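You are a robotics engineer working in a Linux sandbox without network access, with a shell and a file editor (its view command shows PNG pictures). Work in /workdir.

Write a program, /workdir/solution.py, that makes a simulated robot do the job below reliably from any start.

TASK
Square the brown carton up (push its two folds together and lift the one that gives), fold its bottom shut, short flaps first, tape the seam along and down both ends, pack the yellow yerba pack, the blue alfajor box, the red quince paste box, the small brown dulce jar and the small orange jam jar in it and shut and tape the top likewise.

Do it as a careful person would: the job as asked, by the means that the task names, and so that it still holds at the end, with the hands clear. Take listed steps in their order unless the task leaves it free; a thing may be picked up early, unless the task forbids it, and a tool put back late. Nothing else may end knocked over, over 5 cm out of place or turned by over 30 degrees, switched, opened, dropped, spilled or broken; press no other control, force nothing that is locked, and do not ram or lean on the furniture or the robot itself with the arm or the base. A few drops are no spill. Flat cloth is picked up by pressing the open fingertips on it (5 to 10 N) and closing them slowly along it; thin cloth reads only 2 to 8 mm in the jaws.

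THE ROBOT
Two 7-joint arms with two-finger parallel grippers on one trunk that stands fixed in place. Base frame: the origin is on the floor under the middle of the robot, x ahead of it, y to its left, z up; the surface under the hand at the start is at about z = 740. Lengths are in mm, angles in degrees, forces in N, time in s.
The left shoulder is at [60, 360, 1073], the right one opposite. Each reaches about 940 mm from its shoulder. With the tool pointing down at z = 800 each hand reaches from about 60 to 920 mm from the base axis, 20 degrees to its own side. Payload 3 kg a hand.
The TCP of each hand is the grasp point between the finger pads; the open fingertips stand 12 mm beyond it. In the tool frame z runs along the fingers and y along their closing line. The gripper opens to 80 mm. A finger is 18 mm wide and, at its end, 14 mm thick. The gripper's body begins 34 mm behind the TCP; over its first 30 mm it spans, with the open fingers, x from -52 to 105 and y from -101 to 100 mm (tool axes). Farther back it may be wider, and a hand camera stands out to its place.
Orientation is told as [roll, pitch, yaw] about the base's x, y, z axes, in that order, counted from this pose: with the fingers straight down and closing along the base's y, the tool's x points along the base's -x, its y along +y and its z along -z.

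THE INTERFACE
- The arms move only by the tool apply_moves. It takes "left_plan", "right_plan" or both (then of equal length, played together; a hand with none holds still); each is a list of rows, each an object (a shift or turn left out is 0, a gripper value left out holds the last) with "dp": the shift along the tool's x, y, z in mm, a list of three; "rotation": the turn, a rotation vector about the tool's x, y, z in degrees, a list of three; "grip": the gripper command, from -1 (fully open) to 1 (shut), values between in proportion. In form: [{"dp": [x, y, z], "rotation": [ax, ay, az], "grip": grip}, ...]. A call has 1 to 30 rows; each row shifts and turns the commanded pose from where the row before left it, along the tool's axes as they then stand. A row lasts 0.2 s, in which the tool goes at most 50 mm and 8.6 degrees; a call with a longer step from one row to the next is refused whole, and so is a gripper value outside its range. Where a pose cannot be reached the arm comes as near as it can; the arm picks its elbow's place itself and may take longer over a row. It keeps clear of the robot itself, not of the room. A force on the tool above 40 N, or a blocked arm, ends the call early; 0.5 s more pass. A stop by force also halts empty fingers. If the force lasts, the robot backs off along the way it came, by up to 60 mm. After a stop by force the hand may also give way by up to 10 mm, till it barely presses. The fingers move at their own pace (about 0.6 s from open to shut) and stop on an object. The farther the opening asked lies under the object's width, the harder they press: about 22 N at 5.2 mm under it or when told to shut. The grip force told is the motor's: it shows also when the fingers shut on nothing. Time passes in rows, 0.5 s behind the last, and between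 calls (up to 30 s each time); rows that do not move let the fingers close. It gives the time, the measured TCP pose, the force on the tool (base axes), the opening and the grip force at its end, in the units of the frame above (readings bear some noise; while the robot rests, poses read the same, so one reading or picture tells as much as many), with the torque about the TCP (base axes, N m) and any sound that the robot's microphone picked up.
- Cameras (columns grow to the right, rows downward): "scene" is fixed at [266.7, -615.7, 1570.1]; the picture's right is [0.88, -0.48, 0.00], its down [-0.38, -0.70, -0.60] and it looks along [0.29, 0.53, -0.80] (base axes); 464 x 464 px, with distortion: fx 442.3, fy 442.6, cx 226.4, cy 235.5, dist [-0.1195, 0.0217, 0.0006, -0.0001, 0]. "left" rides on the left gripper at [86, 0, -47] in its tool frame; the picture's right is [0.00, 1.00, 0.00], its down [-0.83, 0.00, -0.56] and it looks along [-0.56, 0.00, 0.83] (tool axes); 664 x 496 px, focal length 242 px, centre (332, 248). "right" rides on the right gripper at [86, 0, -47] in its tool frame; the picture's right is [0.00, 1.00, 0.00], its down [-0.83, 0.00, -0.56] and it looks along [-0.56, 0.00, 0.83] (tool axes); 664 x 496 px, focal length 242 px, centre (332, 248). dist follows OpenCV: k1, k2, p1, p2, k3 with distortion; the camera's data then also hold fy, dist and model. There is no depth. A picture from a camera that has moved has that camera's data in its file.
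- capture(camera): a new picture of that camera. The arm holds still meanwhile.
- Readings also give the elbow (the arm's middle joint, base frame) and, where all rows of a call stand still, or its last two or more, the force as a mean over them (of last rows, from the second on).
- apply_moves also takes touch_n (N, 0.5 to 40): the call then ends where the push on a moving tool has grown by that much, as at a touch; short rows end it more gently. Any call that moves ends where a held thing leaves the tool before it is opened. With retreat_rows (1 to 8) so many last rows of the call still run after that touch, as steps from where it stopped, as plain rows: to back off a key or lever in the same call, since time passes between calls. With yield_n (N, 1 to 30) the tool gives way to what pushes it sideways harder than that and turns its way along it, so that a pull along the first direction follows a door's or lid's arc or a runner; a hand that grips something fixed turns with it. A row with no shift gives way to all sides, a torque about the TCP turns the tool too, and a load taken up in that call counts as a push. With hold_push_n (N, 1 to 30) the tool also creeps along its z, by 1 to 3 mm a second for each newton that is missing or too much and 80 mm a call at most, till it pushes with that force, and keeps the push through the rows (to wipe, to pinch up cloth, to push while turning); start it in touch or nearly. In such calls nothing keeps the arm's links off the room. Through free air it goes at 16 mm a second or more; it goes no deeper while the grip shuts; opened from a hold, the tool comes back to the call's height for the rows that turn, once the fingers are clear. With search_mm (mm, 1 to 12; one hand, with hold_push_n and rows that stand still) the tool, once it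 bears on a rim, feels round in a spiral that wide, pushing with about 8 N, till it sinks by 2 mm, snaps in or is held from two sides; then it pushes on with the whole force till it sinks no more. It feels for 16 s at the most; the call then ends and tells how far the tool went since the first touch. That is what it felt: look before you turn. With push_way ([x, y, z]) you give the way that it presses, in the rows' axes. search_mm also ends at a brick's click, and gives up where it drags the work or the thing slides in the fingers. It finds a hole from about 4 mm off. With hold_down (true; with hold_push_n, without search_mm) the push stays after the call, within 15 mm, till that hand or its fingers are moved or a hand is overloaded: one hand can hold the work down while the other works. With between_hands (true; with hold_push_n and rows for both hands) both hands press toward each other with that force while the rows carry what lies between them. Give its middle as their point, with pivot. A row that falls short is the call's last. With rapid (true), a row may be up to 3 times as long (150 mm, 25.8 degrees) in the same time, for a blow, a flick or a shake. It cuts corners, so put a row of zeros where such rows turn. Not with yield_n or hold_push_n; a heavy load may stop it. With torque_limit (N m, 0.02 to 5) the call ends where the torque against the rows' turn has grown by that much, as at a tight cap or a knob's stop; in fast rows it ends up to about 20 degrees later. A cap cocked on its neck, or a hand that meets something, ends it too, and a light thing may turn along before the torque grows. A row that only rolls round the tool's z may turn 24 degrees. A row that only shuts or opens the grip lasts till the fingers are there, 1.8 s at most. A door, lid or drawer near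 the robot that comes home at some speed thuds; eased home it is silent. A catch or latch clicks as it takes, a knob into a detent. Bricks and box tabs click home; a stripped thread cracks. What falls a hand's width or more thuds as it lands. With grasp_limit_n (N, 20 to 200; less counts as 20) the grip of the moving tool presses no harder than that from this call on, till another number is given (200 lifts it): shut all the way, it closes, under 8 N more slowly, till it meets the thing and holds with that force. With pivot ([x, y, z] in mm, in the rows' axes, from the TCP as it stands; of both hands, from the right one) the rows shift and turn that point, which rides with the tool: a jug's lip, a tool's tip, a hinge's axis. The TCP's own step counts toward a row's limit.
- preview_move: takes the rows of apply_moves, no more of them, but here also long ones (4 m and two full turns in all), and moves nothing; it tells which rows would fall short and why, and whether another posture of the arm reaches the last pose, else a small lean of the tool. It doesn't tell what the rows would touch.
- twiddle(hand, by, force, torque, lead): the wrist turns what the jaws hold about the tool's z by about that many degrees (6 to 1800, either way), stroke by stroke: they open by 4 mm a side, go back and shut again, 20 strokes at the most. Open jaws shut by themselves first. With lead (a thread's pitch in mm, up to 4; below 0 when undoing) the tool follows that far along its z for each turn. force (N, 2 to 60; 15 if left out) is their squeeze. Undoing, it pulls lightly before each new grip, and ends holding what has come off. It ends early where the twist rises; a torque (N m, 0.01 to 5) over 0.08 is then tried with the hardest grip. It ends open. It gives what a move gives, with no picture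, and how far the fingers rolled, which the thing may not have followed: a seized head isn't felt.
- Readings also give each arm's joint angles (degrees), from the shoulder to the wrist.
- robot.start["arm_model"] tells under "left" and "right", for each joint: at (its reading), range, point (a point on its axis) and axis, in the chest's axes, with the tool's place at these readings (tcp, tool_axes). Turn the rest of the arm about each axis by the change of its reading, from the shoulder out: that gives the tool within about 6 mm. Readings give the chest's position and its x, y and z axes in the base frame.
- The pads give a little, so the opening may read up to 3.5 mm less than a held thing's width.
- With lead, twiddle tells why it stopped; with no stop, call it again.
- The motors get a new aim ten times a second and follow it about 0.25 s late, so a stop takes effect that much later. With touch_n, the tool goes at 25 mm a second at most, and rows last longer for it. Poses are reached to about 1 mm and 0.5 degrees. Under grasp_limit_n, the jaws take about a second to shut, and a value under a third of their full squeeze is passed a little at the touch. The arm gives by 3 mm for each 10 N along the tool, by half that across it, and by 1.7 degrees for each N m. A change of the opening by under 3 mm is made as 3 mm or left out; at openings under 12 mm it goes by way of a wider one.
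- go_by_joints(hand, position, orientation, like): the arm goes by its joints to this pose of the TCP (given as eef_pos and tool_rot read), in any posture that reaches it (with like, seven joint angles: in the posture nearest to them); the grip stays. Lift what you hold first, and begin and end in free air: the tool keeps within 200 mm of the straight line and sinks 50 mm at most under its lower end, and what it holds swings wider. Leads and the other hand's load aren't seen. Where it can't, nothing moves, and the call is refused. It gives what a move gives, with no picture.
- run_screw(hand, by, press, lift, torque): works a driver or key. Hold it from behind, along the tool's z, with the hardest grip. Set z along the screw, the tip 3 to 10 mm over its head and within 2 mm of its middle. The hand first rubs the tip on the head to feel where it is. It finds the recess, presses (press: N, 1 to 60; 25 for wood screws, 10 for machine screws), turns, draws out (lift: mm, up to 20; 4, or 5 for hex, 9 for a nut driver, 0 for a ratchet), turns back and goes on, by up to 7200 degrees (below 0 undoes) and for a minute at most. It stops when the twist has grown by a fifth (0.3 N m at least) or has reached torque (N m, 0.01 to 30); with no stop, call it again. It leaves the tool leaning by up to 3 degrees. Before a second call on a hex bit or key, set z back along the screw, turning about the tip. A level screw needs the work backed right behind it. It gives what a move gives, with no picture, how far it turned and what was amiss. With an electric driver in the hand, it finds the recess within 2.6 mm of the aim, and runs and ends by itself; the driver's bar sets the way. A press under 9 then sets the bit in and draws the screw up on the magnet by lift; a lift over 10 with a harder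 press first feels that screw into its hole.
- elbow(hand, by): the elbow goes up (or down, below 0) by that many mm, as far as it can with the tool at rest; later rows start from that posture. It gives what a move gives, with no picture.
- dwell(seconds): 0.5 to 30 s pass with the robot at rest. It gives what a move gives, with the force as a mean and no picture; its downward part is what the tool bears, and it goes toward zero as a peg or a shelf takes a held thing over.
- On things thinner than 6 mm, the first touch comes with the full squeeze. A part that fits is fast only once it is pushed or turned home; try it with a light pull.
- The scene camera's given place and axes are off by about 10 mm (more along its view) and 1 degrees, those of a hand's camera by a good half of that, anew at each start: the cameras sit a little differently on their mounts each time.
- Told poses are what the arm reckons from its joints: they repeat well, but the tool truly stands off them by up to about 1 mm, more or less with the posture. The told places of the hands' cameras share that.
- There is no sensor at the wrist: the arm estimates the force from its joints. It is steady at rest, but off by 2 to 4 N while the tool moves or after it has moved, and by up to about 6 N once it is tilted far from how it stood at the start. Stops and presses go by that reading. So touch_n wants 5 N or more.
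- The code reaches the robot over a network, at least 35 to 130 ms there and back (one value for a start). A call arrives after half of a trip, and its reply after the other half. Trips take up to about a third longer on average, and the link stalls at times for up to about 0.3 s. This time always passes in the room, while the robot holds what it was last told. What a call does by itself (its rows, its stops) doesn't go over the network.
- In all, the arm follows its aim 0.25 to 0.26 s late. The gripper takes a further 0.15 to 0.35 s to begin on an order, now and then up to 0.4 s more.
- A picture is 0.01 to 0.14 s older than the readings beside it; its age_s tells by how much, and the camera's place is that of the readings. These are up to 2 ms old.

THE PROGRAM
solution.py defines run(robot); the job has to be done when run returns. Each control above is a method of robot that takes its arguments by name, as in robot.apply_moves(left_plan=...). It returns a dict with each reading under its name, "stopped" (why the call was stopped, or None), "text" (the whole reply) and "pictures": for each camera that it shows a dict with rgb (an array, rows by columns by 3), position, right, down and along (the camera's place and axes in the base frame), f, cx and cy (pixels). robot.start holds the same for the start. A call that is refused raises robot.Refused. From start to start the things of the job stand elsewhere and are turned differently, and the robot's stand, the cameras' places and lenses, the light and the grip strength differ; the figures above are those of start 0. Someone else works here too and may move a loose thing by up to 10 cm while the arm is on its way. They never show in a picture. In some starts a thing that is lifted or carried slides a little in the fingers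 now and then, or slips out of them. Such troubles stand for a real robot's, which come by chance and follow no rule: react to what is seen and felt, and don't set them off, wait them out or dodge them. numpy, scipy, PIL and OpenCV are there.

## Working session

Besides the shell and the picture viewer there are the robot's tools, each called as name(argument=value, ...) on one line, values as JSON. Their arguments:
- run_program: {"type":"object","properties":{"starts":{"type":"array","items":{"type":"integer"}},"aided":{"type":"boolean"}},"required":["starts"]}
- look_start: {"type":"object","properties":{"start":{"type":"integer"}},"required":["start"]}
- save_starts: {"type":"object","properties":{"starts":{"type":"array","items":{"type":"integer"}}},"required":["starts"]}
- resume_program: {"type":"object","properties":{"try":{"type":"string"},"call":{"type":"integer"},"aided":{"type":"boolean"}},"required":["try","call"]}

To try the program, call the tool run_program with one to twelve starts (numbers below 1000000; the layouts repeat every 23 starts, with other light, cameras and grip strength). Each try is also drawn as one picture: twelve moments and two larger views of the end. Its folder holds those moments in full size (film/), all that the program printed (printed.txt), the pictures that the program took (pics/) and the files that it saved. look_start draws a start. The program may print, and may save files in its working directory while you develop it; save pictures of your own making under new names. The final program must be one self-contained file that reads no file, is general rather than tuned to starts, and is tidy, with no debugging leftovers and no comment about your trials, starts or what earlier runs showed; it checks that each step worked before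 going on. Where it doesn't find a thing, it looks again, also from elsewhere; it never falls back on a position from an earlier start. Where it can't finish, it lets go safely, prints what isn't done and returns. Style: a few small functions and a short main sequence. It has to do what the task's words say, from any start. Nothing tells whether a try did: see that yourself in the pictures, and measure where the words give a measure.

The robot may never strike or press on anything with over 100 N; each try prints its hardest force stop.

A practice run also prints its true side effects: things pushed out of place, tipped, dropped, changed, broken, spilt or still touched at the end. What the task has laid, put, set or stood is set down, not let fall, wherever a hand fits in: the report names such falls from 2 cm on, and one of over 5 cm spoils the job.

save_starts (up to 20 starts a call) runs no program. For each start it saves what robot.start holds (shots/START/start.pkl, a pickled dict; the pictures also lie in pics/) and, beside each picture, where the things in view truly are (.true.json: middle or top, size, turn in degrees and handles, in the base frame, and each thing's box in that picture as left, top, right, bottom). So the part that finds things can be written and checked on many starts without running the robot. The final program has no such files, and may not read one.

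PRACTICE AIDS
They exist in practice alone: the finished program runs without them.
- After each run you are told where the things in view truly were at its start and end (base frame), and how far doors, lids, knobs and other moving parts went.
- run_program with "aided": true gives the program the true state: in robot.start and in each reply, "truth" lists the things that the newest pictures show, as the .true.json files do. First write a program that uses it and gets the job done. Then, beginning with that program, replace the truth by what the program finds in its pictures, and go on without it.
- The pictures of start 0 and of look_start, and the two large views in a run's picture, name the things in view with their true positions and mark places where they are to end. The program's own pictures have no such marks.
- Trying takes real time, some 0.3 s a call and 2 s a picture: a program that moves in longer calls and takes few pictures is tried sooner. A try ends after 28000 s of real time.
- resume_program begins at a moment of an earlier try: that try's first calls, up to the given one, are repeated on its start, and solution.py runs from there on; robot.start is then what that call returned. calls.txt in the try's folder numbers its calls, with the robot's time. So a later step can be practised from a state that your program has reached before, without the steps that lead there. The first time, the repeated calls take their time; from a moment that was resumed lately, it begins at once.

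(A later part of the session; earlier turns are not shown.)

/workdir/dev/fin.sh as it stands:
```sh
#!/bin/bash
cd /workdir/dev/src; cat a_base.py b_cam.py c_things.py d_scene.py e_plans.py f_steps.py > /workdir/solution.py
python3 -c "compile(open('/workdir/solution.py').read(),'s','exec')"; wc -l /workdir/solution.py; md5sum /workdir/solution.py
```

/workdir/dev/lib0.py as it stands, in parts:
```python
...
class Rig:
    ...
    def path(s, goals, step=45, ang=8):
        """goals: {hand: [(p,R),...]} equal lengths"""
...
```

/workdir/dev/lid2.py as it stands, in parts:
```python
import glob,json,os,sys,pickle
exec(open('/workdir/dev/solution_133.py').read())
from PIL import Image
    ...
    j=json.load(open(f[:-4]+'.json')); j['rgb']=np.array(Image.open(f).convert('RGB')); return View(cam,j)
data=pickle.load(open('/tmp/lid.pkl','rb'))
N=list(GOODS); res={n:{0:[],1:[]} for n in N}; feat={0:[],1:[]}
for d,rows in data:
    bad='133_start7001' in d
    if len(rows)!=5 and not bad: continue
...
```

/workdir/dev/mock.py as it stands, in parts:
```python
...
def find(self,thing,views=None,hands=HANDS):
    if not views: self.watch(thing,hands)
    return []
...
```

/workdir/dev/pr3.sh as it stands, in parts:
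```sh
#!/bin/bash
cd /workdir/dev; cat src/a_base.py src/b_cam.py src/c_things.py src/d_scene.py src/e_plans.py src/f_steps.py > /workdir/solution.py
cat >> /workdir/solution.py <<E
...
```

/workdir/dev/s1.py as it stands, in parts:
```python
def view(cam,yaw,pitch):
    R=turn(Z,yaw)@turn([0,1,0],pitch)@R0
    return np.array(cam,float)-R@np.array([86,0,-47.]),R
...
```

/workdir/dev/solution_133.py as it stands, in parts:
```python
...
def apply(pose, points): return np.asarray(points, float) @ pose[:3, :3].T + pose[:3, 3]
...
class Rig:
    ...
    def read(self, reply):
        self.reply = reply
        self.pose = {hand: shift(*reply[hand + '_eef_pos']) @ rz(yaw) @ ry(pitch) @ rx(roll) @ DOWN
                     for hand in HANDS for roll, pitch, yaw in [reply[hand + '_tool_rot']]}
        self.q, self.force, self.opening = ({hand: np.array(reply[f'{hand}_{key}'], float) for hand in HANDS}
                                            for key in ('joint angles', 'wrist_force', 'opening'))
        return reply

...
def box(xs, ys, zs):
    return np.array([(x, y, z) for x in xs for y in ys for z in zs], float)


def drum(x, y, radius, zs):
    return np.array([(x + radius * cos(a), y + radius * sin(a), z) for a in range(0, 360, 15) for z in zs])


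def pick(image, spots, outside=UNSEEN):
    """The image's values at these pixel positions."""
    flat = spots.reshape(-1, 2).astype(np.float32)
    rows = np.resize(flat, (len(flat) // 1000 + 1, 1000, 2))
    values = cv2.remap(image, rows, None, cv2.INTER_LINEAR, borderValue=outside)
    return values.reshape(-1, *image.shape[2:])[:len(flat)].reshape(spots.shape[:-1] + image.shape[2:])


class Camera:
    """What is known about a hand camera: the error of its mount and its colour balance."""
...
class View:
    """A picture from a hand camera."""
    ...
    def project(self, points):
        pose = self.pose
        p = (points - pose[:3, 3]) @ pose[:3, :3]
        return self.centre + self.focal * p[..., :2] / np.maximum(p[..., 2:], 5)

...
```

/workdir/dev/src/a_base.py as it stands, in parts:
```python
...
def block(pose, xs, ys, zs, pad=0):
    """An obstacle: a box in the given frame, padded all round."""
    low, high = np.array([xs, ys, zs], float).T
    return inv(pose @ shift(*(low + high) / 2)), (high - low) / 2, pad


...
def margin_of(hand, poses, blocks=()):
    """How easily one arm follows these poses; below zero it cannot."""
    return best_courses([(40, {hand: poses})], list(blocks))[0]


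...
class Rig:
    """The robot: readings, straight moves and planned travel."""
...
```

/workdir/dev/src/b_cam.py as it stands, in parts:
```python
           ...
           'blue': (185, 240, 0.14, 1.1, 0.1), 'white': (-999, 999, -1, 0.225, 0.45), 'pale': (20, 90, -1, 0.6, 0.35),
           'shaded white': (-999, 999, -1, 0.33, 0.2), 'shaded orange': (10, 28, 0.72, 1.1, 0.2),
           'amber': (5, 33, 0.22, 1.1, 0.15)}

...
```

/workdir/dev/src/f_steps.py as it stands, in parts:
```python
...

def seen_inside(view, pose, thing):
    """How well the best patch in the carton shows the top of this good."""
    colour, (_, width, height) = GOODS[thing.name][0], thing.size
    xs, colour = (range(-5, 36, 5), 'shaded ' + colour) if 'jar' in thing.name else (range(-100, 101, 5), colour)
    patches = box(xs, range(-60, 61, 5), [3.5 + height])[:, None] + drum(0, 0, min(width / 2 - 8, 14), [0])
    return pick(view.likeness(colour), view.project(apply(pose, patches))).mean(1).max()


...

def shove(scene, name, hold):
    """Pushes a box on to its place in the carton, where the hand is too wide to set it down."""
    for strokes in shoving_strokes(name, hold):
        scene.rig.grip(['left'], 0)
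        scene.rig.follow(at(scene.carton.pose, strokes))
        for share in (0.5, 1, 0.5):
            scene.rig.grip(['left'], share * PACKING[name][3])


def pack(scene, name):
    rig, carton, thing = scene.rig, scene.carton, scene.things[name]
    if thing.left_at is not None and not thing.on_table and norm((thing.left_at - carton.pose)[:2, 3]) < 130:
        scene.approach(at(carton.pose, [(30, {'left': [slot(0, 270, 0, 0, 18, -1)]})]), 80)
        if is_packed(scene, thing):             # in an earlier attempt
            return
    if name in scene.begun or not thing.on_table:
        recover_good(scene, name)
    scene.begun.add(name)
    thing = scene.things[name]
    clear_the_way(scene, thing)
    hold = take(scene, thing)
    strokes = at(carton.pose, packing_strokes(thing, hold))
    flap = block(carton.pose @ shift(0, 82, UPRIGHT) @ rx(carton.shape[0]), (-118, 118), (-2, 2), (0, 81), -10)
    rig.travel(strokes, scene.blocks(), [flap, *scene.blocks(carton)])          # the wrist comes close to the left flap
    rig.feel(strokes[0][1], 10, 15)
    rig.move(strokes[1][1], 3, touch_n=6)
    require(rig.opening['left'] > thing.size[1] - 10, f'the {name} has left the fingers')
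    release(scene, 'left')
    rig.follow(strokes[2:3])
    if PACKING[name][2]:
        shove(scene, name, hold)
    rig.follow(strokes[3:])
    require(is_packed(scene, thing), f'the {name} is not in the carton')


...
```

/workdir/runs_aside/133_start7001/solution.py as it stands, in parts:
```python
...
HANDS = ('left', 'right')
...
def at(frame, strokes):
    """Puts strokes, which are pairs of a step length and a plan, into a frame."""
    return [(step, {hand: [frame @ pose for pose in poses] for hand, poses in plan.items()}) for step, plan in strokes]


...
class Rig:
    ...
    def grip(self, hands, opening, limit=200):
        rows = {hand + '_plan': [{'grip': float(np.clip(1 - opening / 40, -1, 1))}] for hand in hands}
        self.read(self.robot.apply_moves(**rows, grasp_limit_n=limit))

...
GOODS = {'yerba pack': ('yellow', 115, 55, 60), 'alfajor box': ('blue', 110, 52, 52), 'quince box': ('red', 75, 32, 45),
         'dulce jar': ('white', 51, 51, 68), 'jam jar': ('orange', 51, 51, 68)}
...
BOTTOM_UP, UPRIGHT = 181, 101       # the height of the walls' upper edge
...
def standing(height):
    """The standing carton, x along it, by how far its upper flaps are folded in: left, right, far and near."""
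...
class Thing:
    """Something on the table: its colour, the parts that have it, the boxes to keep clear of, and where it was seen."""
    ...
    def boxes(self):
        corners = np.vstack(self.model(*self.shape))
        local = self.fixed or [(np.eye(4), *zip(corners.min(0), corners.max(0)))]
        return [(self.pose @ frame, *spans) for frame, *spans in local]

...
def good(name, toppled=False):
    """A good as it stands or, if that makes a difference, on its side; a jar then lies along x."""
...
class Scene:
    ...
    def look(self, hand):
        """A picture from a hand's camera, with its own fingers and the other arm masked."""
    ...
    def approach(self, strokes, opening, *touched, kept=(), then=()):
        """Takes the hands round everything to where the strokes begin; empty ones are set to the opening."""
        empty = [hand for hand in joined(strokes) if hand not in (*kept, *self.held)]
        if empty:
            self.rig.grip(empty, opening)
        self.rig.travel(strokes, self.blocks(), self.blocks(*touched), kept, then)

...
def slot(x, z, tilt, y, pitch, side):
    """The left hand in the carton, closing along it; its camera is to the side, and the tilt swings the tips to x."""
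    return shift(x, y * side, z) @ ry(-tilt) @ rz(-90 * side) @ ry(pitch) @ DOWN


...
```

```bash
cd /workdir/dev; cat > lid3.py <<'EOF'
import glob,json,os,sys,pickle
exec(open('/workdir/dev/solution_133.py').read())
from PIL import Image
def load(f,gain):
    cam=Camera(); cam.gain=gain
    j=json.load(open(f[:-4]+'.json')); j['rgb']=np.array(Image.open(f).convert('RGB')); return View(cam,j)
data=pickle.load(open('/tmp/lid.pkl','rb'))
res={}
for d,rows in data:
    bad='133_start7001' in d
    if len(rows)!=5 and not bad or '112_start4019' in d: continue
    for k,(f,p,g) in enumerate(rows):
        v=load(f,g); tag=d.split('/')[-1].replace('start','')+':'+os.path.basename(f)[:3]
        kk=min(k,3) if bad else k
        white=(v.smooth*g).min(2).astype(np.float32)
        C=box(range(-5,36,5), range(-60, 61, 5), [71.5])[:, None]
        ring=lambda r: pick(white,v.project(apply(p,C+drum(0,0,r,[0]))))
        for ri,ro in ((17,33),(14,34),(19,32)):
            i,o=ring(ri),ring(ro)
            for c in (1.2,1.35,1.5):
                res.setdefault((ri,ro,c),{0:[],1:[]})[int(kk>=3)].append((round(float((i>c*o).mean(1).max()),2),tag))
            res.setdefault((ri,ro,'r'),{0:[],1:[]})[int(kk>=3)].append((round(float((np.percentile(i,20,axis=1)/np.percentile(o,70,axis=1)).max()),2),tag))
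for key,r in res.items(): print(key,'out',sorted(r[0])[::-1][:3],'in',sorted(r[1])[:3])
EOF
time python3 lid3.py
```

```text
(17, 33, 1.2) out [(0.96, '108_2006:749'), (0.96, '094_1021:510'), (0.92, '124_6023:516')] in [(1.0, '094_1014:554'), (1.0, '094_1014:586'), (1.0, '094_1016:638')]
(17, 33, 1.35) out [(0.75, '133_7011:524'), (0.75, '133_7002:561'), (0.75, '124_6017:537')] in [(1.0, '094_1014:554'), (1.0, '094_1014:586'), (1.0, '094_1016:638')]
(17, 33, 1.5) out [(0.67, '133_7003:472'), (0.67, '110_4001:497'), (0.67, '102_2004:506')] in [(0.88, '094_1029:579'), (0.92, '103_2018:581'), (0.92, '133_7009:598')]
(17, 33, 'r') out [(1.4, '110_4001:497'), (1.38, '124_6013:558'), (1.37, '103_2023:496')] in [(2.0, '114_5023:641'), (2.0, '119_6003:531'), (2.08, '110_4002:513')]
(14, 34, 1.2) out [(1.0, '094_1029:525'), (1.0, '094_1021:510'), (0.96, '133_7010:559')] in [(1.0, '094_1014:554'), (1.0, '094_1014:586'), (1.0, '094_1016:638')]
(14, 34, 1.35) out [(0.88, '124_6023:516'), (0.83, '133_7002:561'), (0.83, '110_4001:497')] in [(1.0, '094_1014:554'), (1.0, '094_1014:586'), (1.0, '094_1016:638')]
(14, 34, 1.5) out [(0.75, '124_6017:537'), (0.75, '110_4001:497'), (0.75, '102_2004:541')] in [(0.88, '094_1029:579'), (0.88, '124_6020:610'), (0.92, '103_2018:581')]
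(14, 34, 'r') out [(1.59, '110_4001:497'), (1.51, '102_2004:541'), (1.51, '102_2004:506')] in [(2.02, '114_5023:641'), (2.08, '110_4002:513'), (2.21, '114_5022:571')]
(19, 32, 1.2) out [(0.92, '124_6023:516'), (0.88, '119_6011:505'), (0.88, '119_6009:514')] in [(1.0, '094_1014:554'), (1.0, '094_1014:586'), (1.0, '094_1016:638')]
(19, 32, 1.35) out [(0.71, '110_4001:497'), (0.71, '103_2013:521'), (0.71, '102_2004:506')] in [(1.0, '094_1014:554'), (1.0, '094_1014:586'), (1.0, '094_1016:638')]
(19, 32, 1.5) out [(0.58, '133_7003:496'), (0.58, '119_6005:522'), (0.58, '103_2015:513')] in [(0.92, '094_1029:579'), (0.92, '103_2018:581'), (0.92, '124_6020:610')]
(19, 32, 'r') out [(1.29, '124_6013:558'), (1.27, '133_7002:561'), (1.27, '103_2013:521')] in [(1.86, '114_5023:641'), (1.89, '110_4002:513'), (2.02, '119_6003:531')]
real	0m22.647s
user	0m22.049s
sys	0m0.286s
```

```bash
cd /workdir/dev; python3 - <<'EOF'
import sys; sys.path.insert(0,'/workdir/dev')
s=open('src/f_steps.py').read()
a=s.index('def seen_inside'); b=s.index('def shove(')
new='''def shows_inside(view, pose, thing):
    """Whether some patch in the carton shows the top of this good."""
    def rings(image, radius):
        middles = box(xs, range(-60, 61, 5), [3.5 + height])[:, None]
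        return pick(image, view.project(apply(pose, middles + drum(0, 0, radius, [0]))))

    colour, (_, width, height) = GOODS[thing.name][0], thing.size
    xs = range(-5, 36, 5) if 'jar' in thing.name else range(-100, 101, 5)
    if colour == 'white':                       # the walls tint a white lid, but it stays paler than all round it
        paleness = (view.smooth * view.camera.gain).min(2)
        return any(np.percentile(rings(paleness, 17), 20, 1) > 1.65 * np.percentile(rings(paleness, 33), 70, 1))
    likeness = view.likeness('shaded orange' if colour == 'orange' else colour)
    return any(rings(likeness, min(width / 2 - 8, 14)).mean(1) > 0.48)


def is_packed(scene, thing):
    scene.rig.grip(['left'], 80)
    views = [scene.look(hand) for hand in HANDS]
    scene.find(scene.carton, views)
    return shows_inside(views[0], scene.carton.pose, thing)


'''
s=s[:a]+new+s[b:]
old='''        scene.approach(at(carton.pose, [(30, {'left': [slot(0, 270, 0, 0, 18, -1)]})]), 80)
        if is_packed(scene, thing):             # in an earlier attempt
            return
'''
assert old in s
s=s.replace(old,'''        for x, z in ((0, 270), (40, 230)):      # it may have gone in at an earlier attempt
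            scene.approach(at(carton.pose, [(30, {'left': [slot(x, z, 0, 0, 18, -1)]})]), 80)
            if is_packed(scene, thing):
                return
''')
open('src/f_steps.py','w').write(s)
s=open('src/b_cam.py').read()
old="""           'shaded white': (-999, 999, -1, 0.33, 0.2), 'shaded orange': (10, 28, 0.72, 1.1, 0.2),
           'amber': (5, 33, 0.22, 1.1, 0.15)}"""
assert old in s
s=s.replace(old,"""           'shaded orange': (10, 28, 0.72, 1.1, 0.2), 'amber': (5, 33, 0.22, 1.1, 0.15)}""")
open('src/b_cam.py','w').write(s)
EOF
grep -n "shaded" src/*.py; grep -n "seen_inside" mock.py src/*.py; ./fin.sh
cat > lid4.py <<'EOF'
import glob,json,os,sys,pickle
exec(open('/workdir/solution.py').read())
from PIL import Image
def load(f,gain):
    cam=Camera(); cam.gain=gain
    j=json.load(open(f[:-4]+'.json')); j['rgb']=np.array(Image.open(f).convert('RGB')); return View(cam,j)
n=0;wrong=[]
for d,rows in pickle.load(open('/tmp/lid.pkl','rb')):
    bad='133_start7001' in d
    if len(rows)!=5 and not bad or '112_start4019' in d: continue
    for k,(f,p,g) in enumerate(rows):
        v=load(f,g); kk=min(k,3) if bad else k
        for i,name in enumerate(GOODS):
            n+=1
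            if shows_inside(v,p,good(name))!=(kk>=i): wrong.append((f,name))
print(n,wrong)
EOF
python3 lid4.py; mkdir -p /workdir/runs_aside; mv /workdir/runs/133_start7001 /workdir/runs_aside/; python3 vf.py /tmp/v2.png '133_*'; mv /workdir/runs_aside/133_start7001 /workdir/runs/
```

```text
src/b_cam.py:11:           'shaded orange': (10, 28, 0.72, 1.1, 0.2), 'amber': (5, 33, 0.22, 1.1, 0.15)}
src/f_steps.py:502:    likeness = view.likeness('shaded orange' if colour == 'orange' else colour)
mock.py:42:Scene.look=lambda s,h:None; Scene.find=find; require=lambda c,t:(None if c or 'reach' not in t else print(' OUT',end='')); tape_shares=lambda *a:[0,0,0]; seen_inside=lambda *a:1; Scene.spot=lambda s,t,v,a:(t.pose,t.shape,1)
src/x_dev.py:78:tape_shares, seen_inside, edge_contrast = logged(tape_shares), logged(seen_inside), logged(edge_contrast)
1864 /workdir/solution.py
2183ba538bb22c554d97724fe1fb74b0  /workdir/solution.py
2950 []
```

View /tmp/v2.png

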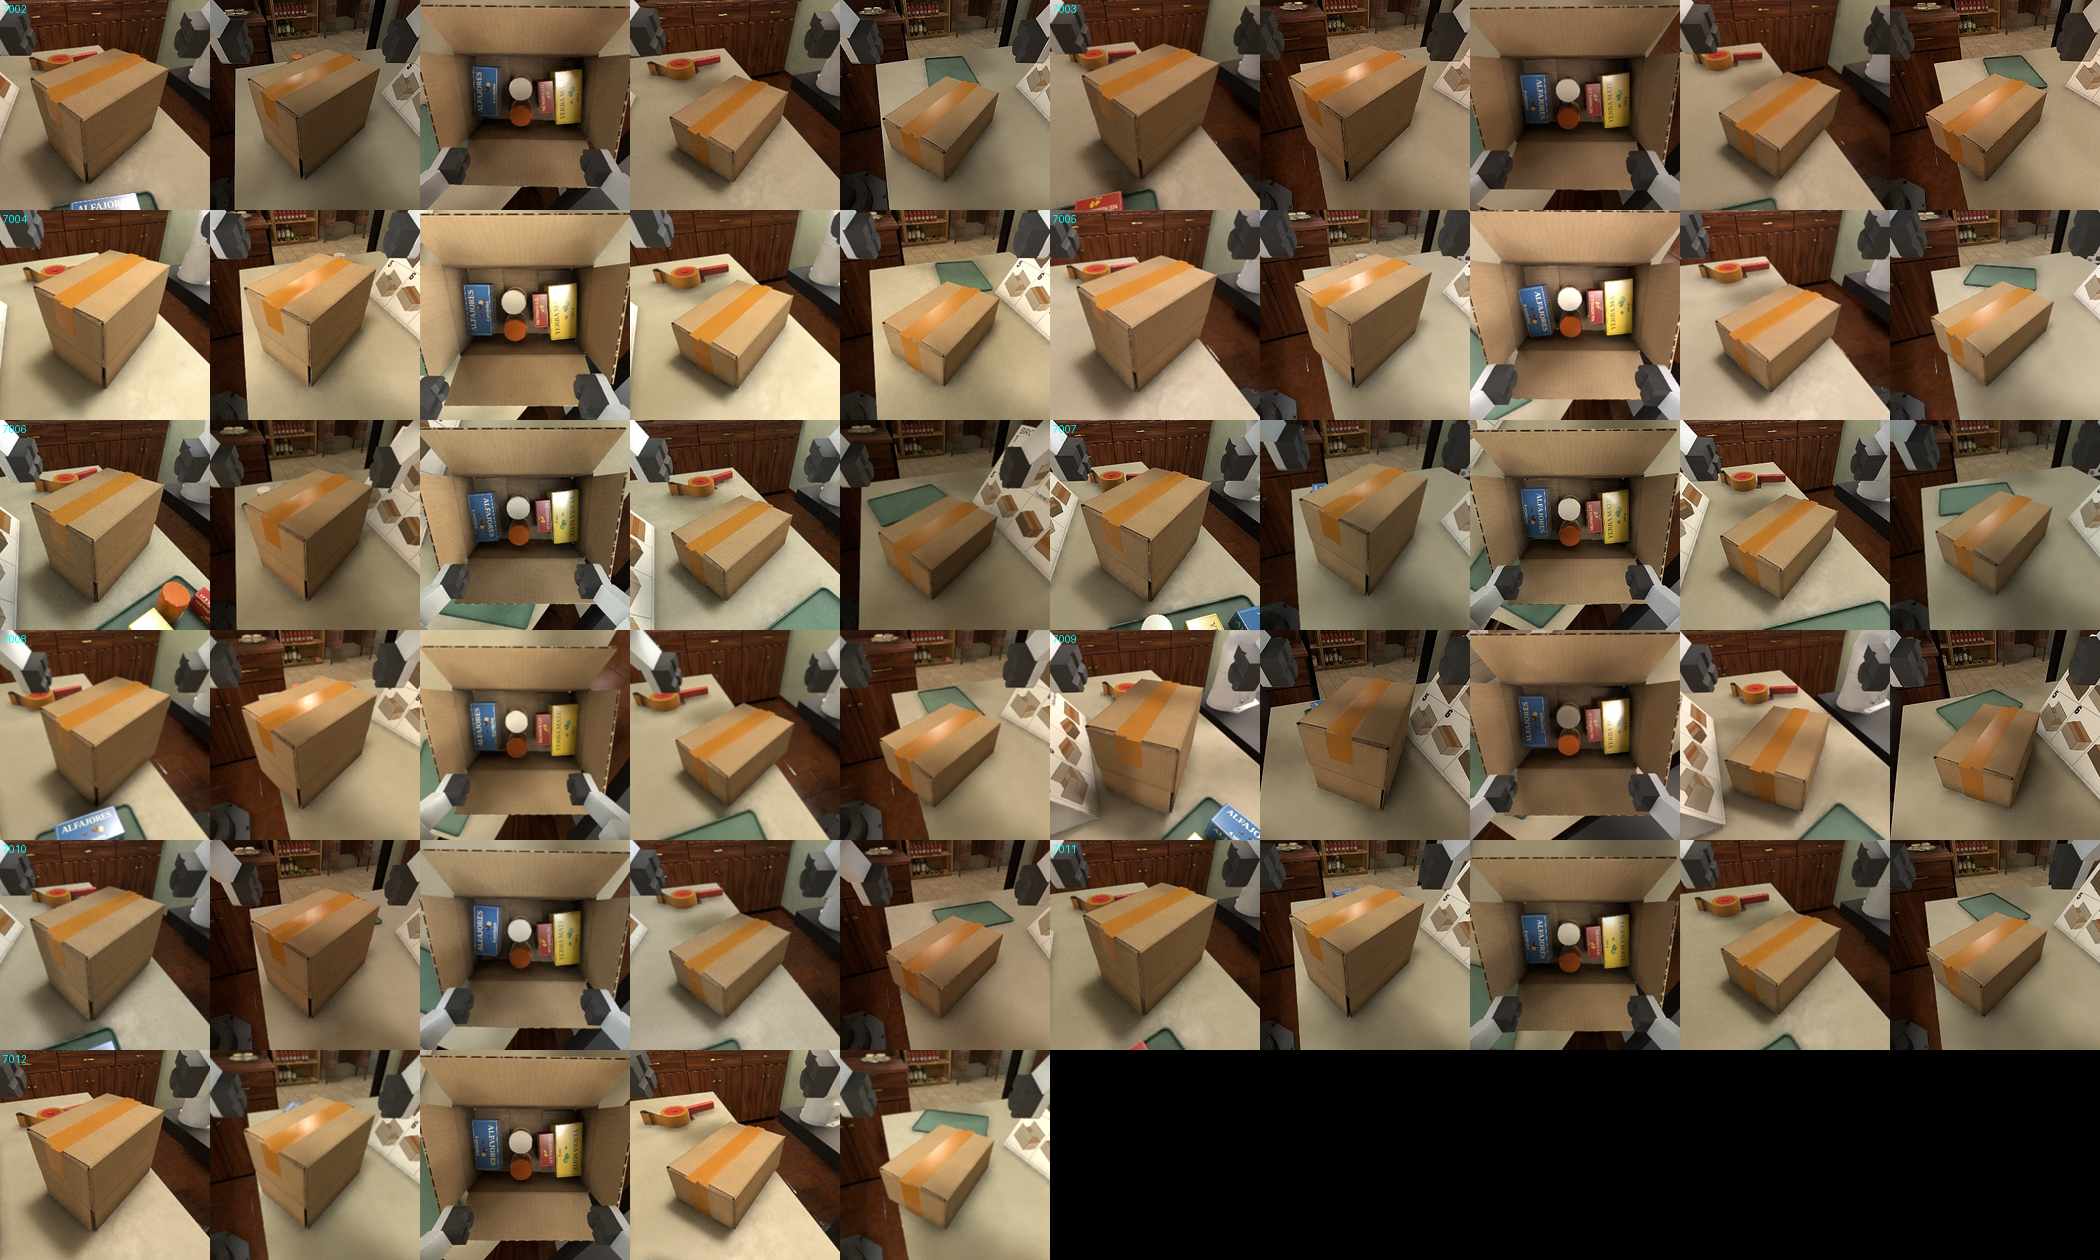

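```bash
cd /workdir/dev; sed -i 's/seen_inside/shows_inside/g' mock.py src/x_dev.py; grep -n "^def margin_of" -A8 src/a_base.py; cat > mg.py <<'EOF'
import pickle
exec(open('/workdir/solution.py').read())
try:
    import types
    st=pickle.load(open(sorted(__import__('glob').glob('/workdir/shots/*/start.pkl'))[0],'rb'))
    rig=Rig(types.SimpleNamespace(start=st,Refused=Exception))
except Exception as e: print('rig',repr(e))
out=[]
for d,rows in pickle.load(open('/tmp/lid.pkl','rb')):
    if not rows or not any(k in d for k in ('119_','124_','133_')): continue
    p=rows[0][1]
    c=Thing('carton','card',standing(UPRIGHT),shape=(-30,-30,0,0)); c.pose=p
    B=[block(*e) for e in c.boxes()]
    out.append([round(float(margin_of('left',[p@slot(x,z,0,0,18,-1)],B))) for x,z in ((0,270),(40,230),(-40,230),(-40,270),(40,270))])
print(np.array(out).min(0),np.median(out,0))
EOF
python3 mg.py
```

```text
275:def margin_of(hand, poses, blocks=()):
276-    """How easily one arm follows these poses; below zero it cannot."""
277-    return best_courses([(40, {hand: poses})], list(blocks))[0]
278-
279-
280-def swept(poses, local):
281-    """The balls that ride with a frame, at all of its poses."""
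282-    return np.vstack([np.column_stack([apply(pose, local[:, :3]), local[:, 3]]) for pose in poses])
283-
[25 22 31 28 19] [34. 34. 36. 36. 34.]
```

```bash
cd /workdir/dev; sed -i 's/for x, z in ((0, 270), (40, 230)):      # it may/for x, z in ((0, 270), (-40, 230)):     # it may/' src/f_steps.py; ./fin.sh && cp /workdir/solution.py solution_134.py && rm -rf bak134 && cp -r src bak134; awk 'length>120' /workdir/solution.py | wc -l; diff solution_133.py solution_134.py
```

```text
1864 /workdir/solution.py
56b4c9d9e9cf4c03f935e203eaaa7c3e  /workdir/solution.py
0
471,472c471
<            'shaded white': (-999, 999, -1, 0.33, 0.2), 'shaded orange': (10, 28, 0.72, 1.1, 0.2),
<            'amber': (5, 33, 0.22, 1.1, 0.15)}
---
>            'shaded orange': (10, 28, 0.72, 1.1, 0.2), 'amber': (5, 33, 0.22, 1.1, 0.15)}
1746,1747c1745,1750
< def seen_inside(view, pose, thing):
<     """How well the best patch in the carton shows the top of this good."""
---
> def shows_inside(view, pose, thing):
>     """Whether some patch in the carton shows the top of this good."""
>     def rings(image, radius):
>         middles = box(xs, range(-60, 61, 5), [3.5 + height])[:, None]
>         return pick(image, view.project(apply(pose, middles + drum(0, 0, radius, [0]))))
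> 
1749,1751c1752,1757
<     xs, colour = (range(-5, 36, 5), 'shaded ' + colour) if 'jar' in thing.name else (range(-100, 101, 5), colour)
<     patches = box(xs, range(-60, 61, 5), [3.5 + height])[:, None] + drum(0, 0, min(width / 2 - 8, 14), [0])
<     return pick(view.likeness(colour), view.project(apply(pose, patches))).mean(1).max()
---
>     xs = range(-5, 36, 5) if 'jar' in thing.name else range(-100, 101, 5)
>     if colour == 'white':                       # the walls tint a white lid, but it stays paler than all round it
>         paleness = (view.smooth * view.camera.gain).min(2)
>         return any(np.percentile(rings(paleness, 17), 20, 1) > 1.65 * np.percentile(rings(paleness, 33), 70, 1))
>     likeness = view.likeness('shaded orange' if colour == 'orange' else colour)
>     return any(rings(likeness, min(width / 2 - 8, 14)).mean(1) > 0.48)
1758c1764
<     return seen_inside(views[0], scene.carton.pose, thing) > 0.58
---
>     return shows_inside(views[0], scene.carton.pose, thing)
1773,1775c1779,1782
<         scene.approach(at(carton.pose, [(30, {'left': [slot(0, 270, 0, 0, 18, -1)]})]), 80)
<         if is_packed(scene, thing):             # in an earlier attempt
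<             return
---
>         for x, z in ((0, 270), (-40, 230)):     # it may have gone in at an earlier attempt
>             scene.approach(at(carton.pose, [(30, {'left': [slot(x, z, 0, 0, 18, -1)]})]), 80)
>             if is_packed(scene, thing):
>                 return
```

run_program(starts=[7001,7013,7014,7015,7016,7017,7018,7019,7020,7021,7022,7023])

```text
start 7001: the program ran to its end; ended at 1045 s after 619 calls; force stops 0; side effects: none; picture: runs/134_start7001/film.png
truly, at the start (base frame, mm): brown carton middle [413.0, -166.0, 742.0], turned -80.0 degrees; yellow yerba pack middle [558.0, 169.0, 775.0], turned 101.0 degrees; brown carton inside top [370.0, -174.0, 823.0], turned -80.0 degrees; blue alfajor box middle [468.0, 151.0, 771.0], turned 101.0 degrees; red quince paste box middle [690.0, 196.0, 767.0], turned 101.0 degrees; small brown dulce jar middle [642.0, 133.0, 779.0], turned 101.0 degrees; small orange jam jar middle [621.0, 235.0, 779.0], turned 101.0 degrees; green parts tray middle [571.0, 172.0, 746.0], turned 101.0 degrees; brown carton back wall middle [443.0, -323.0, 751.0], turned to 178.0 degrees (shut 90.0, open 0.0); brown carton back top flap middle [532.0, -306.0, 751.0], turned to 0.0 degrees (shut 90.0, open 0.0); carton leaflet middle [721.0, -227.0, 873.0], turned -84.0 degrees; brown carton front top flap middle [503.0, -149.0, 742.0], turned to 0.0 degrees (shut 90.0, open 0.0); brown carton back bottom flap middle [353.0, -339.0, 751.0], turned to 0.0 degrees (shut 90.0, open 0.0); brown carton left wall middle [406.0, -126.0, 748.0], turned to 2.0 degrees (shut 90.0, open 0.0); brown carton left top flap middle [492.0, -110.0, 748.0], turned to 0.0 degrees (shut 90.0, open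 0.0); brown carton front bottom flap middle [324.0, -182.0, 742.0], turned to 0.0 degrees (shut 90.0, open 0.0)
truly, at the end (base frame, mm): brown carton middle [379.0, -87.0, 792.0], turned 49.0 degrees; brown carton right top flap middle [498.0, -78.0, 839.0], turned to 90.0 degrees (shut 90.0, open 0.0); brown carton left top flap middle [389.0, -198.0, 839.0], turned to 90.0 degrees (shut 90.0, open 0.0); brown carton right wall middle [523.0, -46.0, 792.0], turned to 87.6 degrees (shut 90.0, open 0.0); brown carton left wall middle [364.0, -230.0, 792.0], turned to 87.6 degrees (shut 90.0, open 0.0); brown carton front top flap middle [410.0, -113.0, 843.0], turned to 90.3 degrees (shut 90.0, open 0.0); brown carton back top flap middle [476.0, -162.0, 843.0], turned to 90.2 degrees (shut 90.0, open 0.0); green parts tray middle [571.0, 172.0, 746.0], turned 101.0 degrees; brown carton back wall middle [507.0, -189.0, 792.0], turned to 92.4 degrees (shut 90.0, open 0.0); red tape gun middle [431.0, -584.0, 769.0], turned 9.0 degrees; carton leaflet middle [721.0, -227.0, 873.0], turned -84.0 degrees
truly, parts that move: brown carton back wall turns from 90 (shut) to 0 (open) degrees: 178 at the start, 45.8 to 178 on the way, 92.4 at the end; brown carton back top flap turns from 90 (shut) to 0 (open) degrees: 0 at the start, -66.6 to 90.2 on the way, 90.2 at the end; brown carton front top flap turns from 90 (shut) to 0 (open) degrees: 0 at the start, -65.2 to 90.3 on the way, 90.3 at the end; brown carton back bottom flap turns from 90 (shut) to 0 (open) degrees: 0 at the start, 0 to 90.3 on the way, 90 at the end; brown carton left wall turns from 90 (shut) to 0 (open) degrees: 2 at the start, 2 to 134.2 on the way, 87.6 at the end; brown carton left top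 flap turns from 90 (shut) to 0 (open) degrees: 0 at the start, -1.7 to 100.8 on the way, 90 at the end; brown carton front bottom flap turns from 90 (shut) to 0 (open) degrees: 0 at the start, -0.2 to 90.3 on the way, 90 at the end; brown carton left bottom flap turns from 90 (shut) to 0 (open) degrees: 0 at the start, 0 to 165.2 on the way, 89.7 at the end
The carton is packed and taped.

start 7013: the program ran to its end; ended at 1516 s after 894 calls; force stops 0; side effects: none; picture: runs/134_start7013/film.png
truly, at the start (base frame, mm): brown carton middle [669.0, -41.0, 742.0], turned -96.0 degrees; yellow yerba pack middle [826.0, 294.0, 775.0], turned 8.0 degrees; brown carton inside top [625.0, -37.0, 823.0], turned -96.0 degrees; blue alfajor box middle [813.0, 385.0, 771.0], turned 8.0 degrees; red quince paste box middle [846.0, 160.0, 767.0], turned 8.0 degrees; small brown dulce jar middle [786.0, 212.0, 779.0], turned 8.0 degrees; small orange jam jar middle [888.0, 227.0, 779.0], turned 8.0 degrees; brown carton back bottom flap middle [563.0, -191.0, 751.0], turned to 0.0 degrees (shut 90.0, open 0.0); brown carton back wall middle [654.0, -200.0, 751.0], turned to 178.0 degrees (shut 90.0, open 0.0); brown carton front bottom flap middle [578.0, -32.0, 742.0], turned to 0.0 degrees (shut 90.0, open 0.0); brown carton left bottom flap middle [586.0, 7.0, 748.0], turned to 0.0 degrees (shut 90.0, open 0.0); brown carton left wall middle [673.0, -1.0, 748.0], turned to 2.0 degrees (shut 90.0, open 0.0); brown carton back top flap middle [745.0, -209.0, 751.0], turned to 0.0 degrees (shut 90.0, open 0.0); brown carton front top flap middle [760.0, -50.0, 742.0], turned to 0.0 degrees (shut 90.0, open 0.0); brown carton left top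 flap middle [760.0, -9.0, 748.0], turned to 0.0 degrees (shut 90.0, open 0.0); dessert plate middle [540.0, 978.0, 875.0], turned 0.0 degrees
truly, at the end (base frame, mm): brown carton middle [552.0, -102.0, 792.0], turned 23.0 degrees; brown carton left top flap middle [512.0, -207.0, 839.0], turned to 89.9 degrees (shut 90.0, open 0.0); brown carton right top flap middle [662.0, -146.0, 839.0], turned to 89.9 degrees (shut 90.0, open 0.0); brown carton back top flap middle [606.0, -213.0, 843.0], turned to 90.1 degrees (shut 90.0, open 0.0); brown carton front top flap middle [568.0, -140.0, 843.0], turned to 90.2 degrees (shut 90.0, open 0.0); brown carton left wall middle [475.0, -224.0, 792.0], turned to 87.6 degrees (shut 90.0, open 0.0); brown carton right wall middle [699.0, -129.0, 792.0], turned to 87.6 degrees (shut 90.0, open 0.0); brown carton back wall middle [622.0, -250.0, 792.0], turned to 92.4 degrees (shut 90.0, open 0.0); red tape gun middle [725.0, -457.0, 769.0], turned -22.0 degrees; green parts tray middle [828.0, 281.0, 746.0], turned 8.0 degrees
truly, parts that move: brown carton back bottom flap turns from 90 (shut) to 0 (open) degrees: 0 at the start, 0 to 90.2 on the way, 90 at the end; brown carton back wall turns from 90 (shut) to 0 (open) degrees: 178 at the start, 45.4 to 178 on the way, 92.4 at the end; brown carton front bottom flap turns from 90 (shut) to 0 (open) degrees: 0 at the start, 0 to 90.3 on the way, 90 at the end; brown carton left bottom flap turns from 90 (shut) to 0 (open) degrees: 0 at the start, 0 to 165.1 on the way, 89.7 at the end; brown carton left wall turns from 90 (shut) to 0 (open) degrees: 2 at the start, 2 to 134.6 on the way, 87.6 at the end; brown carton back top flap turns from 90 (shut) to 0 (open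) degrees: 0 at the start, -66.4 to 90.1 on the way, 90.1 at the end; brown carton front top flap turns from 90 (shut) to 0 (open) degrees: 0 at the start, -65.7 to 90.2 on the way, 90.2 at the end; brown carton left top flap turns from 90 (shut) to 0 (open) degrees: 0 at the start, 0 to 97.8 on the way, 89.9 at the end
Trying to tape the bottom: stopped in row 15 (right hand): the held thing left the tool; the commanded pose is now the measured one.
Trying to tape the bottom: stopped in row 24 (right hand): the held thing left the tool; the commanded pose is now the measured one.
Trying to tape the top: stopped in row 5 (right hand): the held thing left the tool; the commanded pose is now the measured one.
The carton is packed and taped.

start 7014: the program ran to its end; ended at 1087 s after 641 calls; force stops 0; side effects: none; picture: runs/134_start7014/film.png
truly, at the start (base frame, mm): brown carton middle [581.0, -251.0, 742.0], turned -84.0 degrees; yellow yerba pack middle [772.0, 74.0, 775.0], turned -99.0 degrees; brown carton inside top [537.0, -256.0, 823.0], turned -84.0 degrees; blue alfajor box middle [862.0, 59.0, 771.0], turned -99.0 degrees; red quince paste box middle [638.0, 96.0, 767.0], turned -99.0 degrees; small brown dulce jar middle [706.0, 138.0, 779.0], turned -99.0 degrees; small orange jam jar middle [689.0, 35.0, 779.0], turned -99.0 degrees; brown carton left bottom flap middle [490.0, -220.0, 748.0], turned to 0.0 degrees (shut 90.0, open 0.0); brown carton front bottom flap middle [490.0, -261.0, 742.0], turned to 0.0 degrees (shut 90.0, open 0.0); brown carton left wall middle [577.0, -211.0, 748.0], turned to 2.0 degrees (shut 90.0, open 0.0); brown carton back bottom flap middle [506.0, -420.0, 751.0], turned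 to 0.0 degrees (shut 90.0, open 0.0); brown carton left top flap middle [664.0, -203.0, 748.0], turned to 0.0 degrees (shut 90.0, open 0.0); brown carton back wall middle [597.0, -410.0, 751.0], turned to 178.0 degrees (shut 90.0, open 0.0); brown carton front top flap middle [672.0, -242.0, 742.0], turned to 0.0 degrees (shut 90.0, open 0.0); brown carton back top flap middle [688.0, -401.0, 751.0], turned to 0.0 degrees (shut 90.0, open 0.0); green parts tray middle [759.0, 76.0, 746.0], turned -99.0 degrees
truly, at the end (base frame, mm): brown carton middle [510.0, -115.0, 792.0], turned 30.0 degrees; brown carton right top flap middle [625.0, -145.0, 839.0], turned to 89.8 degrees (shut 90.0, open 0.0); brown carton left top flap middle [482.0, -223.0, 839.0], turned to 89.8 degrees (shut 90.0, open 0.0); brown carton front top flap middle [530.0, -150.0, 843.0], turned to 90.1 degrees (shut 90.0, open 0.0); brown carton back top flap middle [577.0, -218.0, 843.0], turned to 90.1 degrees (shut 90.0, open 0.0); brown carton right wall middle [659.0, -123.0, 792.0], turned to 87.6 degrees (shut 90.0, open 0.0); brown carton left wall middle [448.0, -245.0, 792.0], turned to 87.6 degrees (shut 90.0, open 0.0); brown carton back wall middle [597.0, -253.0, 792.0], turned to 92.4 degrees (shut 90.0, open 0.0); green parts tray middle [759.0, 76.0, 746.0], turned -99.0 degrees; red tape gun middle [643.0, -668.0, 769.0], turned 13.0 degrees
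truly, parts that move: brown carton left bottom flap turns from 90 (shut) to 0 (open) degrees: 0 at the start, 0 to 165 on the way, 89.7 at the end; brown carton front bottom flap turns from 90 (shut) to 0 (open) degrees: 0 at the start, -0.3 to 90.3 on the way, 90 at the end; brown carton left wall turns from 90 (shut) to 0 (open) degrees: 2 at the start, 2 to 133.7 on the way, 87.6 at the end; brown carton back bottom flap turns from 90 (shut) to 0 (open) degrees: 0 at the start, 0 to 90.2 on the way, 90 at the end; brown carton left top flap turns from 90 (shut) to 0 (open) degrees: 0 at the start, 0 to 99.3 on the way, 89.8 at the end; brown carton back wall turns from 90 (shut) to 0 (open) degrees: 178 at the start, 46.3 to 178 on the way, 92.4 at the end; brown carton front top flap turns from 90 (shut) to 0 (open) degrees: 0 at the start, -66 to 90.1 on the way, 90.1 at the end; brown carton back top flap turns from 90 (shut) to 0 (open) degrees: 0 at the start, -66.4 to 90.1 on the way, 90.1 at the end
The carton is packed and taped.

start 7015: the program ran to its end; ended at 1012 s after 593 calls; force stops 0; side effects: none; picture: runs/134_start7015/film.png
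truly, at the start (base frame, mm): yellow yerba pack middle [627.0, 173.0, 775.0], turned 76.0 degrees; brown carton inside top [484.0, -158.0, 823.0], turned -124.0 degrees; blue alfajor box middle [538.0, 196.0, 771.0], turned 76.0 degrees; red quince paste box middle [758.0, 140.0, 767.0], turned 76.0 degrees; small brown dulce jar middle [687.0, 104.0, 779.0], turned 76.0 degrees; small orange jam jar middle [712.0, 205.0, 779.0], turned 76.0 degrees; brown carton back wall middle [432.0, -316.0, 751.0], turned to 178.0 degrees (shut 90.0, open 0.0); brown carton back bottom flap middle [356.0, -265.0, 751.0], turned to 0.0 degrees (shut 90.0, open 0.0); brown carton back top flap middle [508.0, -366.0, 751.0], turned to 0.0 degrees (shut 90.0, open 0.0); brown carton left wall middle [543.0, -149.0, 748.0], turned to 2.0 degrees (shut 90.0, open 0.0); brown carton front bottom flap middle [445.0, -132.0, 742.0], turned to 0.0 degrees (shut 90.0, open 0.0); brown carton front top flap middle [597.0, -233.0, 742.0], turned to 0.0 degrees (shut 90.0, open 0.0); brown carton left bottom flap middle [471.0, -101.0, 748.0], turned to 0.0 degrees (shut 90.0, open 0.0); brown carton left top flap middle [616.0, -198.0, 748.0], turned to 0.0 degrees (shut 90.0, open 0.0); alfajor middle [370.0, 928.0, 889.0], turned 0.0 degrees; dessert plate middle [340.0, 928.0, 875.0], turned 0.0 degrees
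truly, at the end (base frame, mm): brown carton middle [483.0, -64.0, 792.0], turned 36.0 degrees; brown carton right top flap middle [600.0, -81.0, 839.0], turned to 90.0 degrees (shut 90.0, open 0.0); brown carton left top flap middle [468.0, -175.0, 839.0], turned to 90.0 degrees (shut 90.0, open 0.0); brown carton front top flap middle [507.0, -97.0, 843.0], turned to 90.3 degrees (shut 90.0, open 0.0); brown carton right wall middle [632.0, -55.0, 792.0], turned to 87.6 degrees (shut 90.0, open 0.0); brown carton left wall middle [436.0, -200.0, 792.0], turned to 87.6 degrees (shut 90.0, open 0.0); brown carton back top flap middle [561.0, -159.0, 843.0], turned to 90.2 degrees (shut 90.0, open 0.0); green parts tray middle [640.0, 170.0, 746.0], turned 76.0 degrees; brown carton back wall middle [585.0, -191.0, 792.0], turned to 92.4 degrees (shut 90.0, open 0.0); red tape gun middle [510.0, -537.0, 769.0], turned -12.0 degrees; carton leaflet middle [813.0, -251.0, 873.0], turned -93.0 degrees
truly, parts that move: brown carton back wall turns from 90 (shut) to 0 (open) degrees: 178 at the start, 47.2 to 178 on the way, 92.4 at the end; brown carton back bottom flap turns from 90 (shut) to 0 (open) degrees: 0 at the start, 0 to 90.1 on the way, 90 at the end; brown carton back top flap turns from 90 (shut) to 0 (open) degrees: 0 at the start, -66.8 to 90.2 on the way, 90.2 at the end; brown carton left wall turns from 90 (shut) to 0 (open) degrees: 2 at the start, 2 to 132.8 on the way, 87.6 at the end; brown carton front bottom flap turns from 90 (shut) to 0 (open) degrees: 0 at the start, -0.1 to 90.3 on the way, 90 at the end; brown carton front top flap turns from 90 (shut) to 0 (open) degrees: 0 at the start, -65.9 to 90.3 on the way, 90.3 at the end; brown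 carton left bottom flap turns from 90 (shut) to 0 (open) degrees: 0 at the start, 0 to 165.2 on the way, 89.7 at the end; brown carton left top flap turns from 90 (shut) to 0 (open) degrees: 0 at the start, -1.3 to 99.9 on the way, 90 at the end
The carton is packed and taped.

start 7016: the program ran to its end; ended at 1182 s after 678 calls; force stops 0; side effects: none; picture: runs/134_start7016/film.png
truly, at the start (base frame, mm): brown carton middle [747.0, -172.0, 742.0], turned -112.0 degrees; yellow yerba pack middle [738.0, 192.0, 775.0], turned 65.0 degrees; brown carton inside top [706.0, -156.0, 823.0], turned -112.0 degrees; blue alfajor box middle [654.0, 231.0, 771.0], turned 65.0 degrees; red quince paste box middle [860.0, 136.0, 767.0], turned 65.0 degrees; small brown dulce jar middle [784.0, 114.0, 779.0], turned 65.0 degrees; small orange jam jar middle [828.0, 208.0, 779.0], turned 65.0 degrees; brown carton back bottom flap middle [603.0, -287.0, 751.0], turned to 0.0 degrees (shut 90.0, open 0.0); green parts tray middle [749.0, 187.0, 746.0], turned 65.0 degrees; brown carton back wall middle [688.0, -321.0, 751.0], turned to 178.0 degrees (shut 90.0, open 0.0); brown carton front bottom flap middle [663.0, -138.0, 742.0], turned to 0.0 degrees (shut 90.0, open 0.0); brown carton left bottom flap middle [681.0, -102.0, 748.0], turned to 0.0 degrees (shut 90.0, open 0.0); brown carton left wall middle [762.0, -135.0, 748.0], turned to 2.0 degrees (shut 90.0, open 0.0); brown carton back top flap middle [773.0, -355.0, 751.0], turned to 0.0 degrees (shut 90.0, open 0.0)
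truly, at the end (base frame, mm): brown carton middle [552.0, -104.0, 792.0], turned 23.0 degrees; brown carton right top flap middle [663.0, -147.0, 839.0], turned to 89.8 degrees (shut 90.0, open 0.0); brown carton left top flap middle [512.0, -208.0, 839.0], turned to 89.8 degrees (shut 90.0, open 0.0); brown carton front top flap middle [568.0, -141.0, 843.0], turned to 90.1 degrees (shut 90.0, open 0.0); brown carton back top flap middle [607.0, -214.0, 843.0], turned to 90.0 degrees (shut 90.0, open 0.0); brown carton right wall middle [700.0, -129.0, 792.0], turned to 87.6 degrees (shut 90.0, open 0.0); brown carton left wall middle [476.0, -226.0, 792.0], turned to 87.6 degrees (shut 90.0, open 0.0); brown carton back wall middle [623.0, -251.0, 792.0], turned to 92.4 degrees (shut 90.0, open 0.0); green parts tray middle [750.0, 187.0, 746.0], turned 65.0 degrees; red tape gun middle [694.0, -592.0, 769.0], turned 11.0 degrees
truly, parts that move: brown carton back bottom flap turns from 90 (shut) to 0 (open) degrees: 0 at the start, 0 to 90.2 on the way, 90 at the end; brown carton back wall turns from 90 (shut) to 0 (open) degrees: 178 at the start, 45.9 to 178 on the way, 92.4 at the end; brown carton front bottom flap turns from 90 (shut) to 0 (open) degrees: 0 at the start, 0 to 90.3 on the way, 90 at the end; brown carton left bottom flap turns from 90 (shut) to 0 (open) degrees: 0 at the start, 0 to 164.7 on the way, 89.7 at the end; brown carton left wall turns from 90 (shut) to 0 (open) degrees: 2 at the start, 2 to 134.1 on the way, 87.6 at the end; brown carton back top flap turns from 90 (shut) to 0 (open) degrees: 0 at the start, -66.3 to 90 on the way, 90 at the end; brown carton right bottom flap turns from 90 (shut) to 0 (open) degrees: -0 at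 the start, -0 to 164.8 on the way, 89.7 at the end; brown carton right wall turns from 90 (shut) to 0 (open) degrees: 2 at the start, 2 to 90.7 on the way, 87.6 at the end
The carton is packed and taped.

start 7017: the program ran to its end; ended at 1058 s after 636 calls; force stops 0; side effects: none; picture: runs/134_start7017/film.png
truly, at the start (base frame, mm): brown carton middle [560.0, -235.0, 742.0], turned -90.0 degrees; yellow yerba pack middle [721.0, 64.0, 775.0], turned -112.0 degrees; brown carton inside top [515.0, -235.0, 823.0], turned -90.0 degrees; blue alfajor box middle [806.0, 29.0, 771.0], turned -112.0 degrees; red quince paste box middle [596.0, 115.0, 767.0], turned -112.0 degrees; small brown dulce jar middle [671.0, 140.0, 779.0], turned -112.0 degrees; small orange jam jar middle [632.0, 44.0, 779.0], turned -112.0 degrees; green parts tray middle [709.0, 69.0, 746.0], turned -112.0 degrees; brown carton back wall middle [560.0, -395.0, 751.0], turned to 178.0 degrees (shut 90.0, open 0.0); brown carton back top flap middle [651.0, -395.0, 751.0], turned to 0.0 degrees (shut 90.0, open 0.0); brown carton back bottom flap middle [469.0, -395.0, 751.0], turned to 0.0 degrees (shut 90.0, open 0.0); brown carton front top flap middle [651.0, -235.0, 742.0], turned to 0.0 degrees (shut 90.0, open 0.0); brown carton left wall middle [560.0, -195.0, 748.0], turned to 2.0 degrees (shut 90.0, open 0.0); brown carton left top flap middle [647.0, -195.0, 748.0], turned to 0.0 degrees (shut 90.0, open 0.0); brown carton front bottom flap middle [469.0, -235.0, 742.0], turned to 0.0 degrees (shut 90.0, open 0.0); brown carton left bottom flap middle [473.0, -195.0, 748.0], turned to 0.0 degrees (shut 90.0, open 0.0)
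truly, at the end (base frame, mm): brown carton middle [523.0, -147.0, 792.0], turned 26.0 degrees; brown carton right top flap middle [636.0, -185.0, 839.0], turned to 89.8 degrees (shut 90.0, open 0.0); brown carton left top flap middle [489.0, -253.0, 839.0], turned to 89.8 degrees (shut 90.0, open 0.0); brown carton front top flap middle [541.0, -184.0, 843.0], turned to 90.1 degrees (shut 90.0, open 0.0); brown carton back top flap middle [583.0, -255.0, 843.0], turned to 90.1 degrees (shut 90.0, open 0.0); brown carton right wall middle [672.0, -165.0, 792.0], turned to 87.6 degrees (shut 90.0, open 0.0); brown carton left wall middle [453.0, -273.0, 792.0], turned to 87.6 degrees (shut 90.0, open 0.0); brown carton back wall middle [601.0, -291.0, 792.0], turned to 92.4 degrees (shut 90.0, open 0.0); green parts tray middle [709.0, 69.0, 746.0], turned -112.0 degrees; red tape gun middle [581.0, -636.0, 769.0], turned 1.0 degrees
truly, parts that move: brown carton back wall turns from 90 (shut) to 0 (open) degrees: 178 at the start, 45.5 to 178 on the way, 92.4 at the end; brown carton back top flap turns from 90 (shut) to 0 (open) degrees: 0 at the start, -66.1 to 90.1 on the way, 90.1 at the end; brown carton back bottom flap turns from 90 (shut) to 0 (open) degrees: 0 at the start, 0 to 90.2 on the way, 90 at the end; brown carton front top flap turns from 90 (shut) to 0 (open) degrees: 0 at the start, -65.6 to 90.1 on the way, 90.1 at the end; brown carton left wall turns from 90 (shut) to 0 (open) degrees: 2 at the start, 2 to 134.5 on the way, 87.6 at the end; brown carton left top flap turns from 90 (shut) to 0 (open) degrees: 0 at the start, 0 to 99.3 on the way, 89.8 at the end; brown carton front bottom flap turns from 90 (shut) to 0 (open) degrees: 0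 at the start, -0.2 to 90.3 on the way, 90 at the end; brown carton left bottom flap turns from 90 (shut) to 0 (open) degrees: 0 at the start, 0 to 164.6 on the way, 89.7 at the end
The carton is packed and taped.

start 7018: the program ran to its end; ended at 1073 s after 667 calls; force stops 0; side effects: none; picture: runs/134_start7018/film.png
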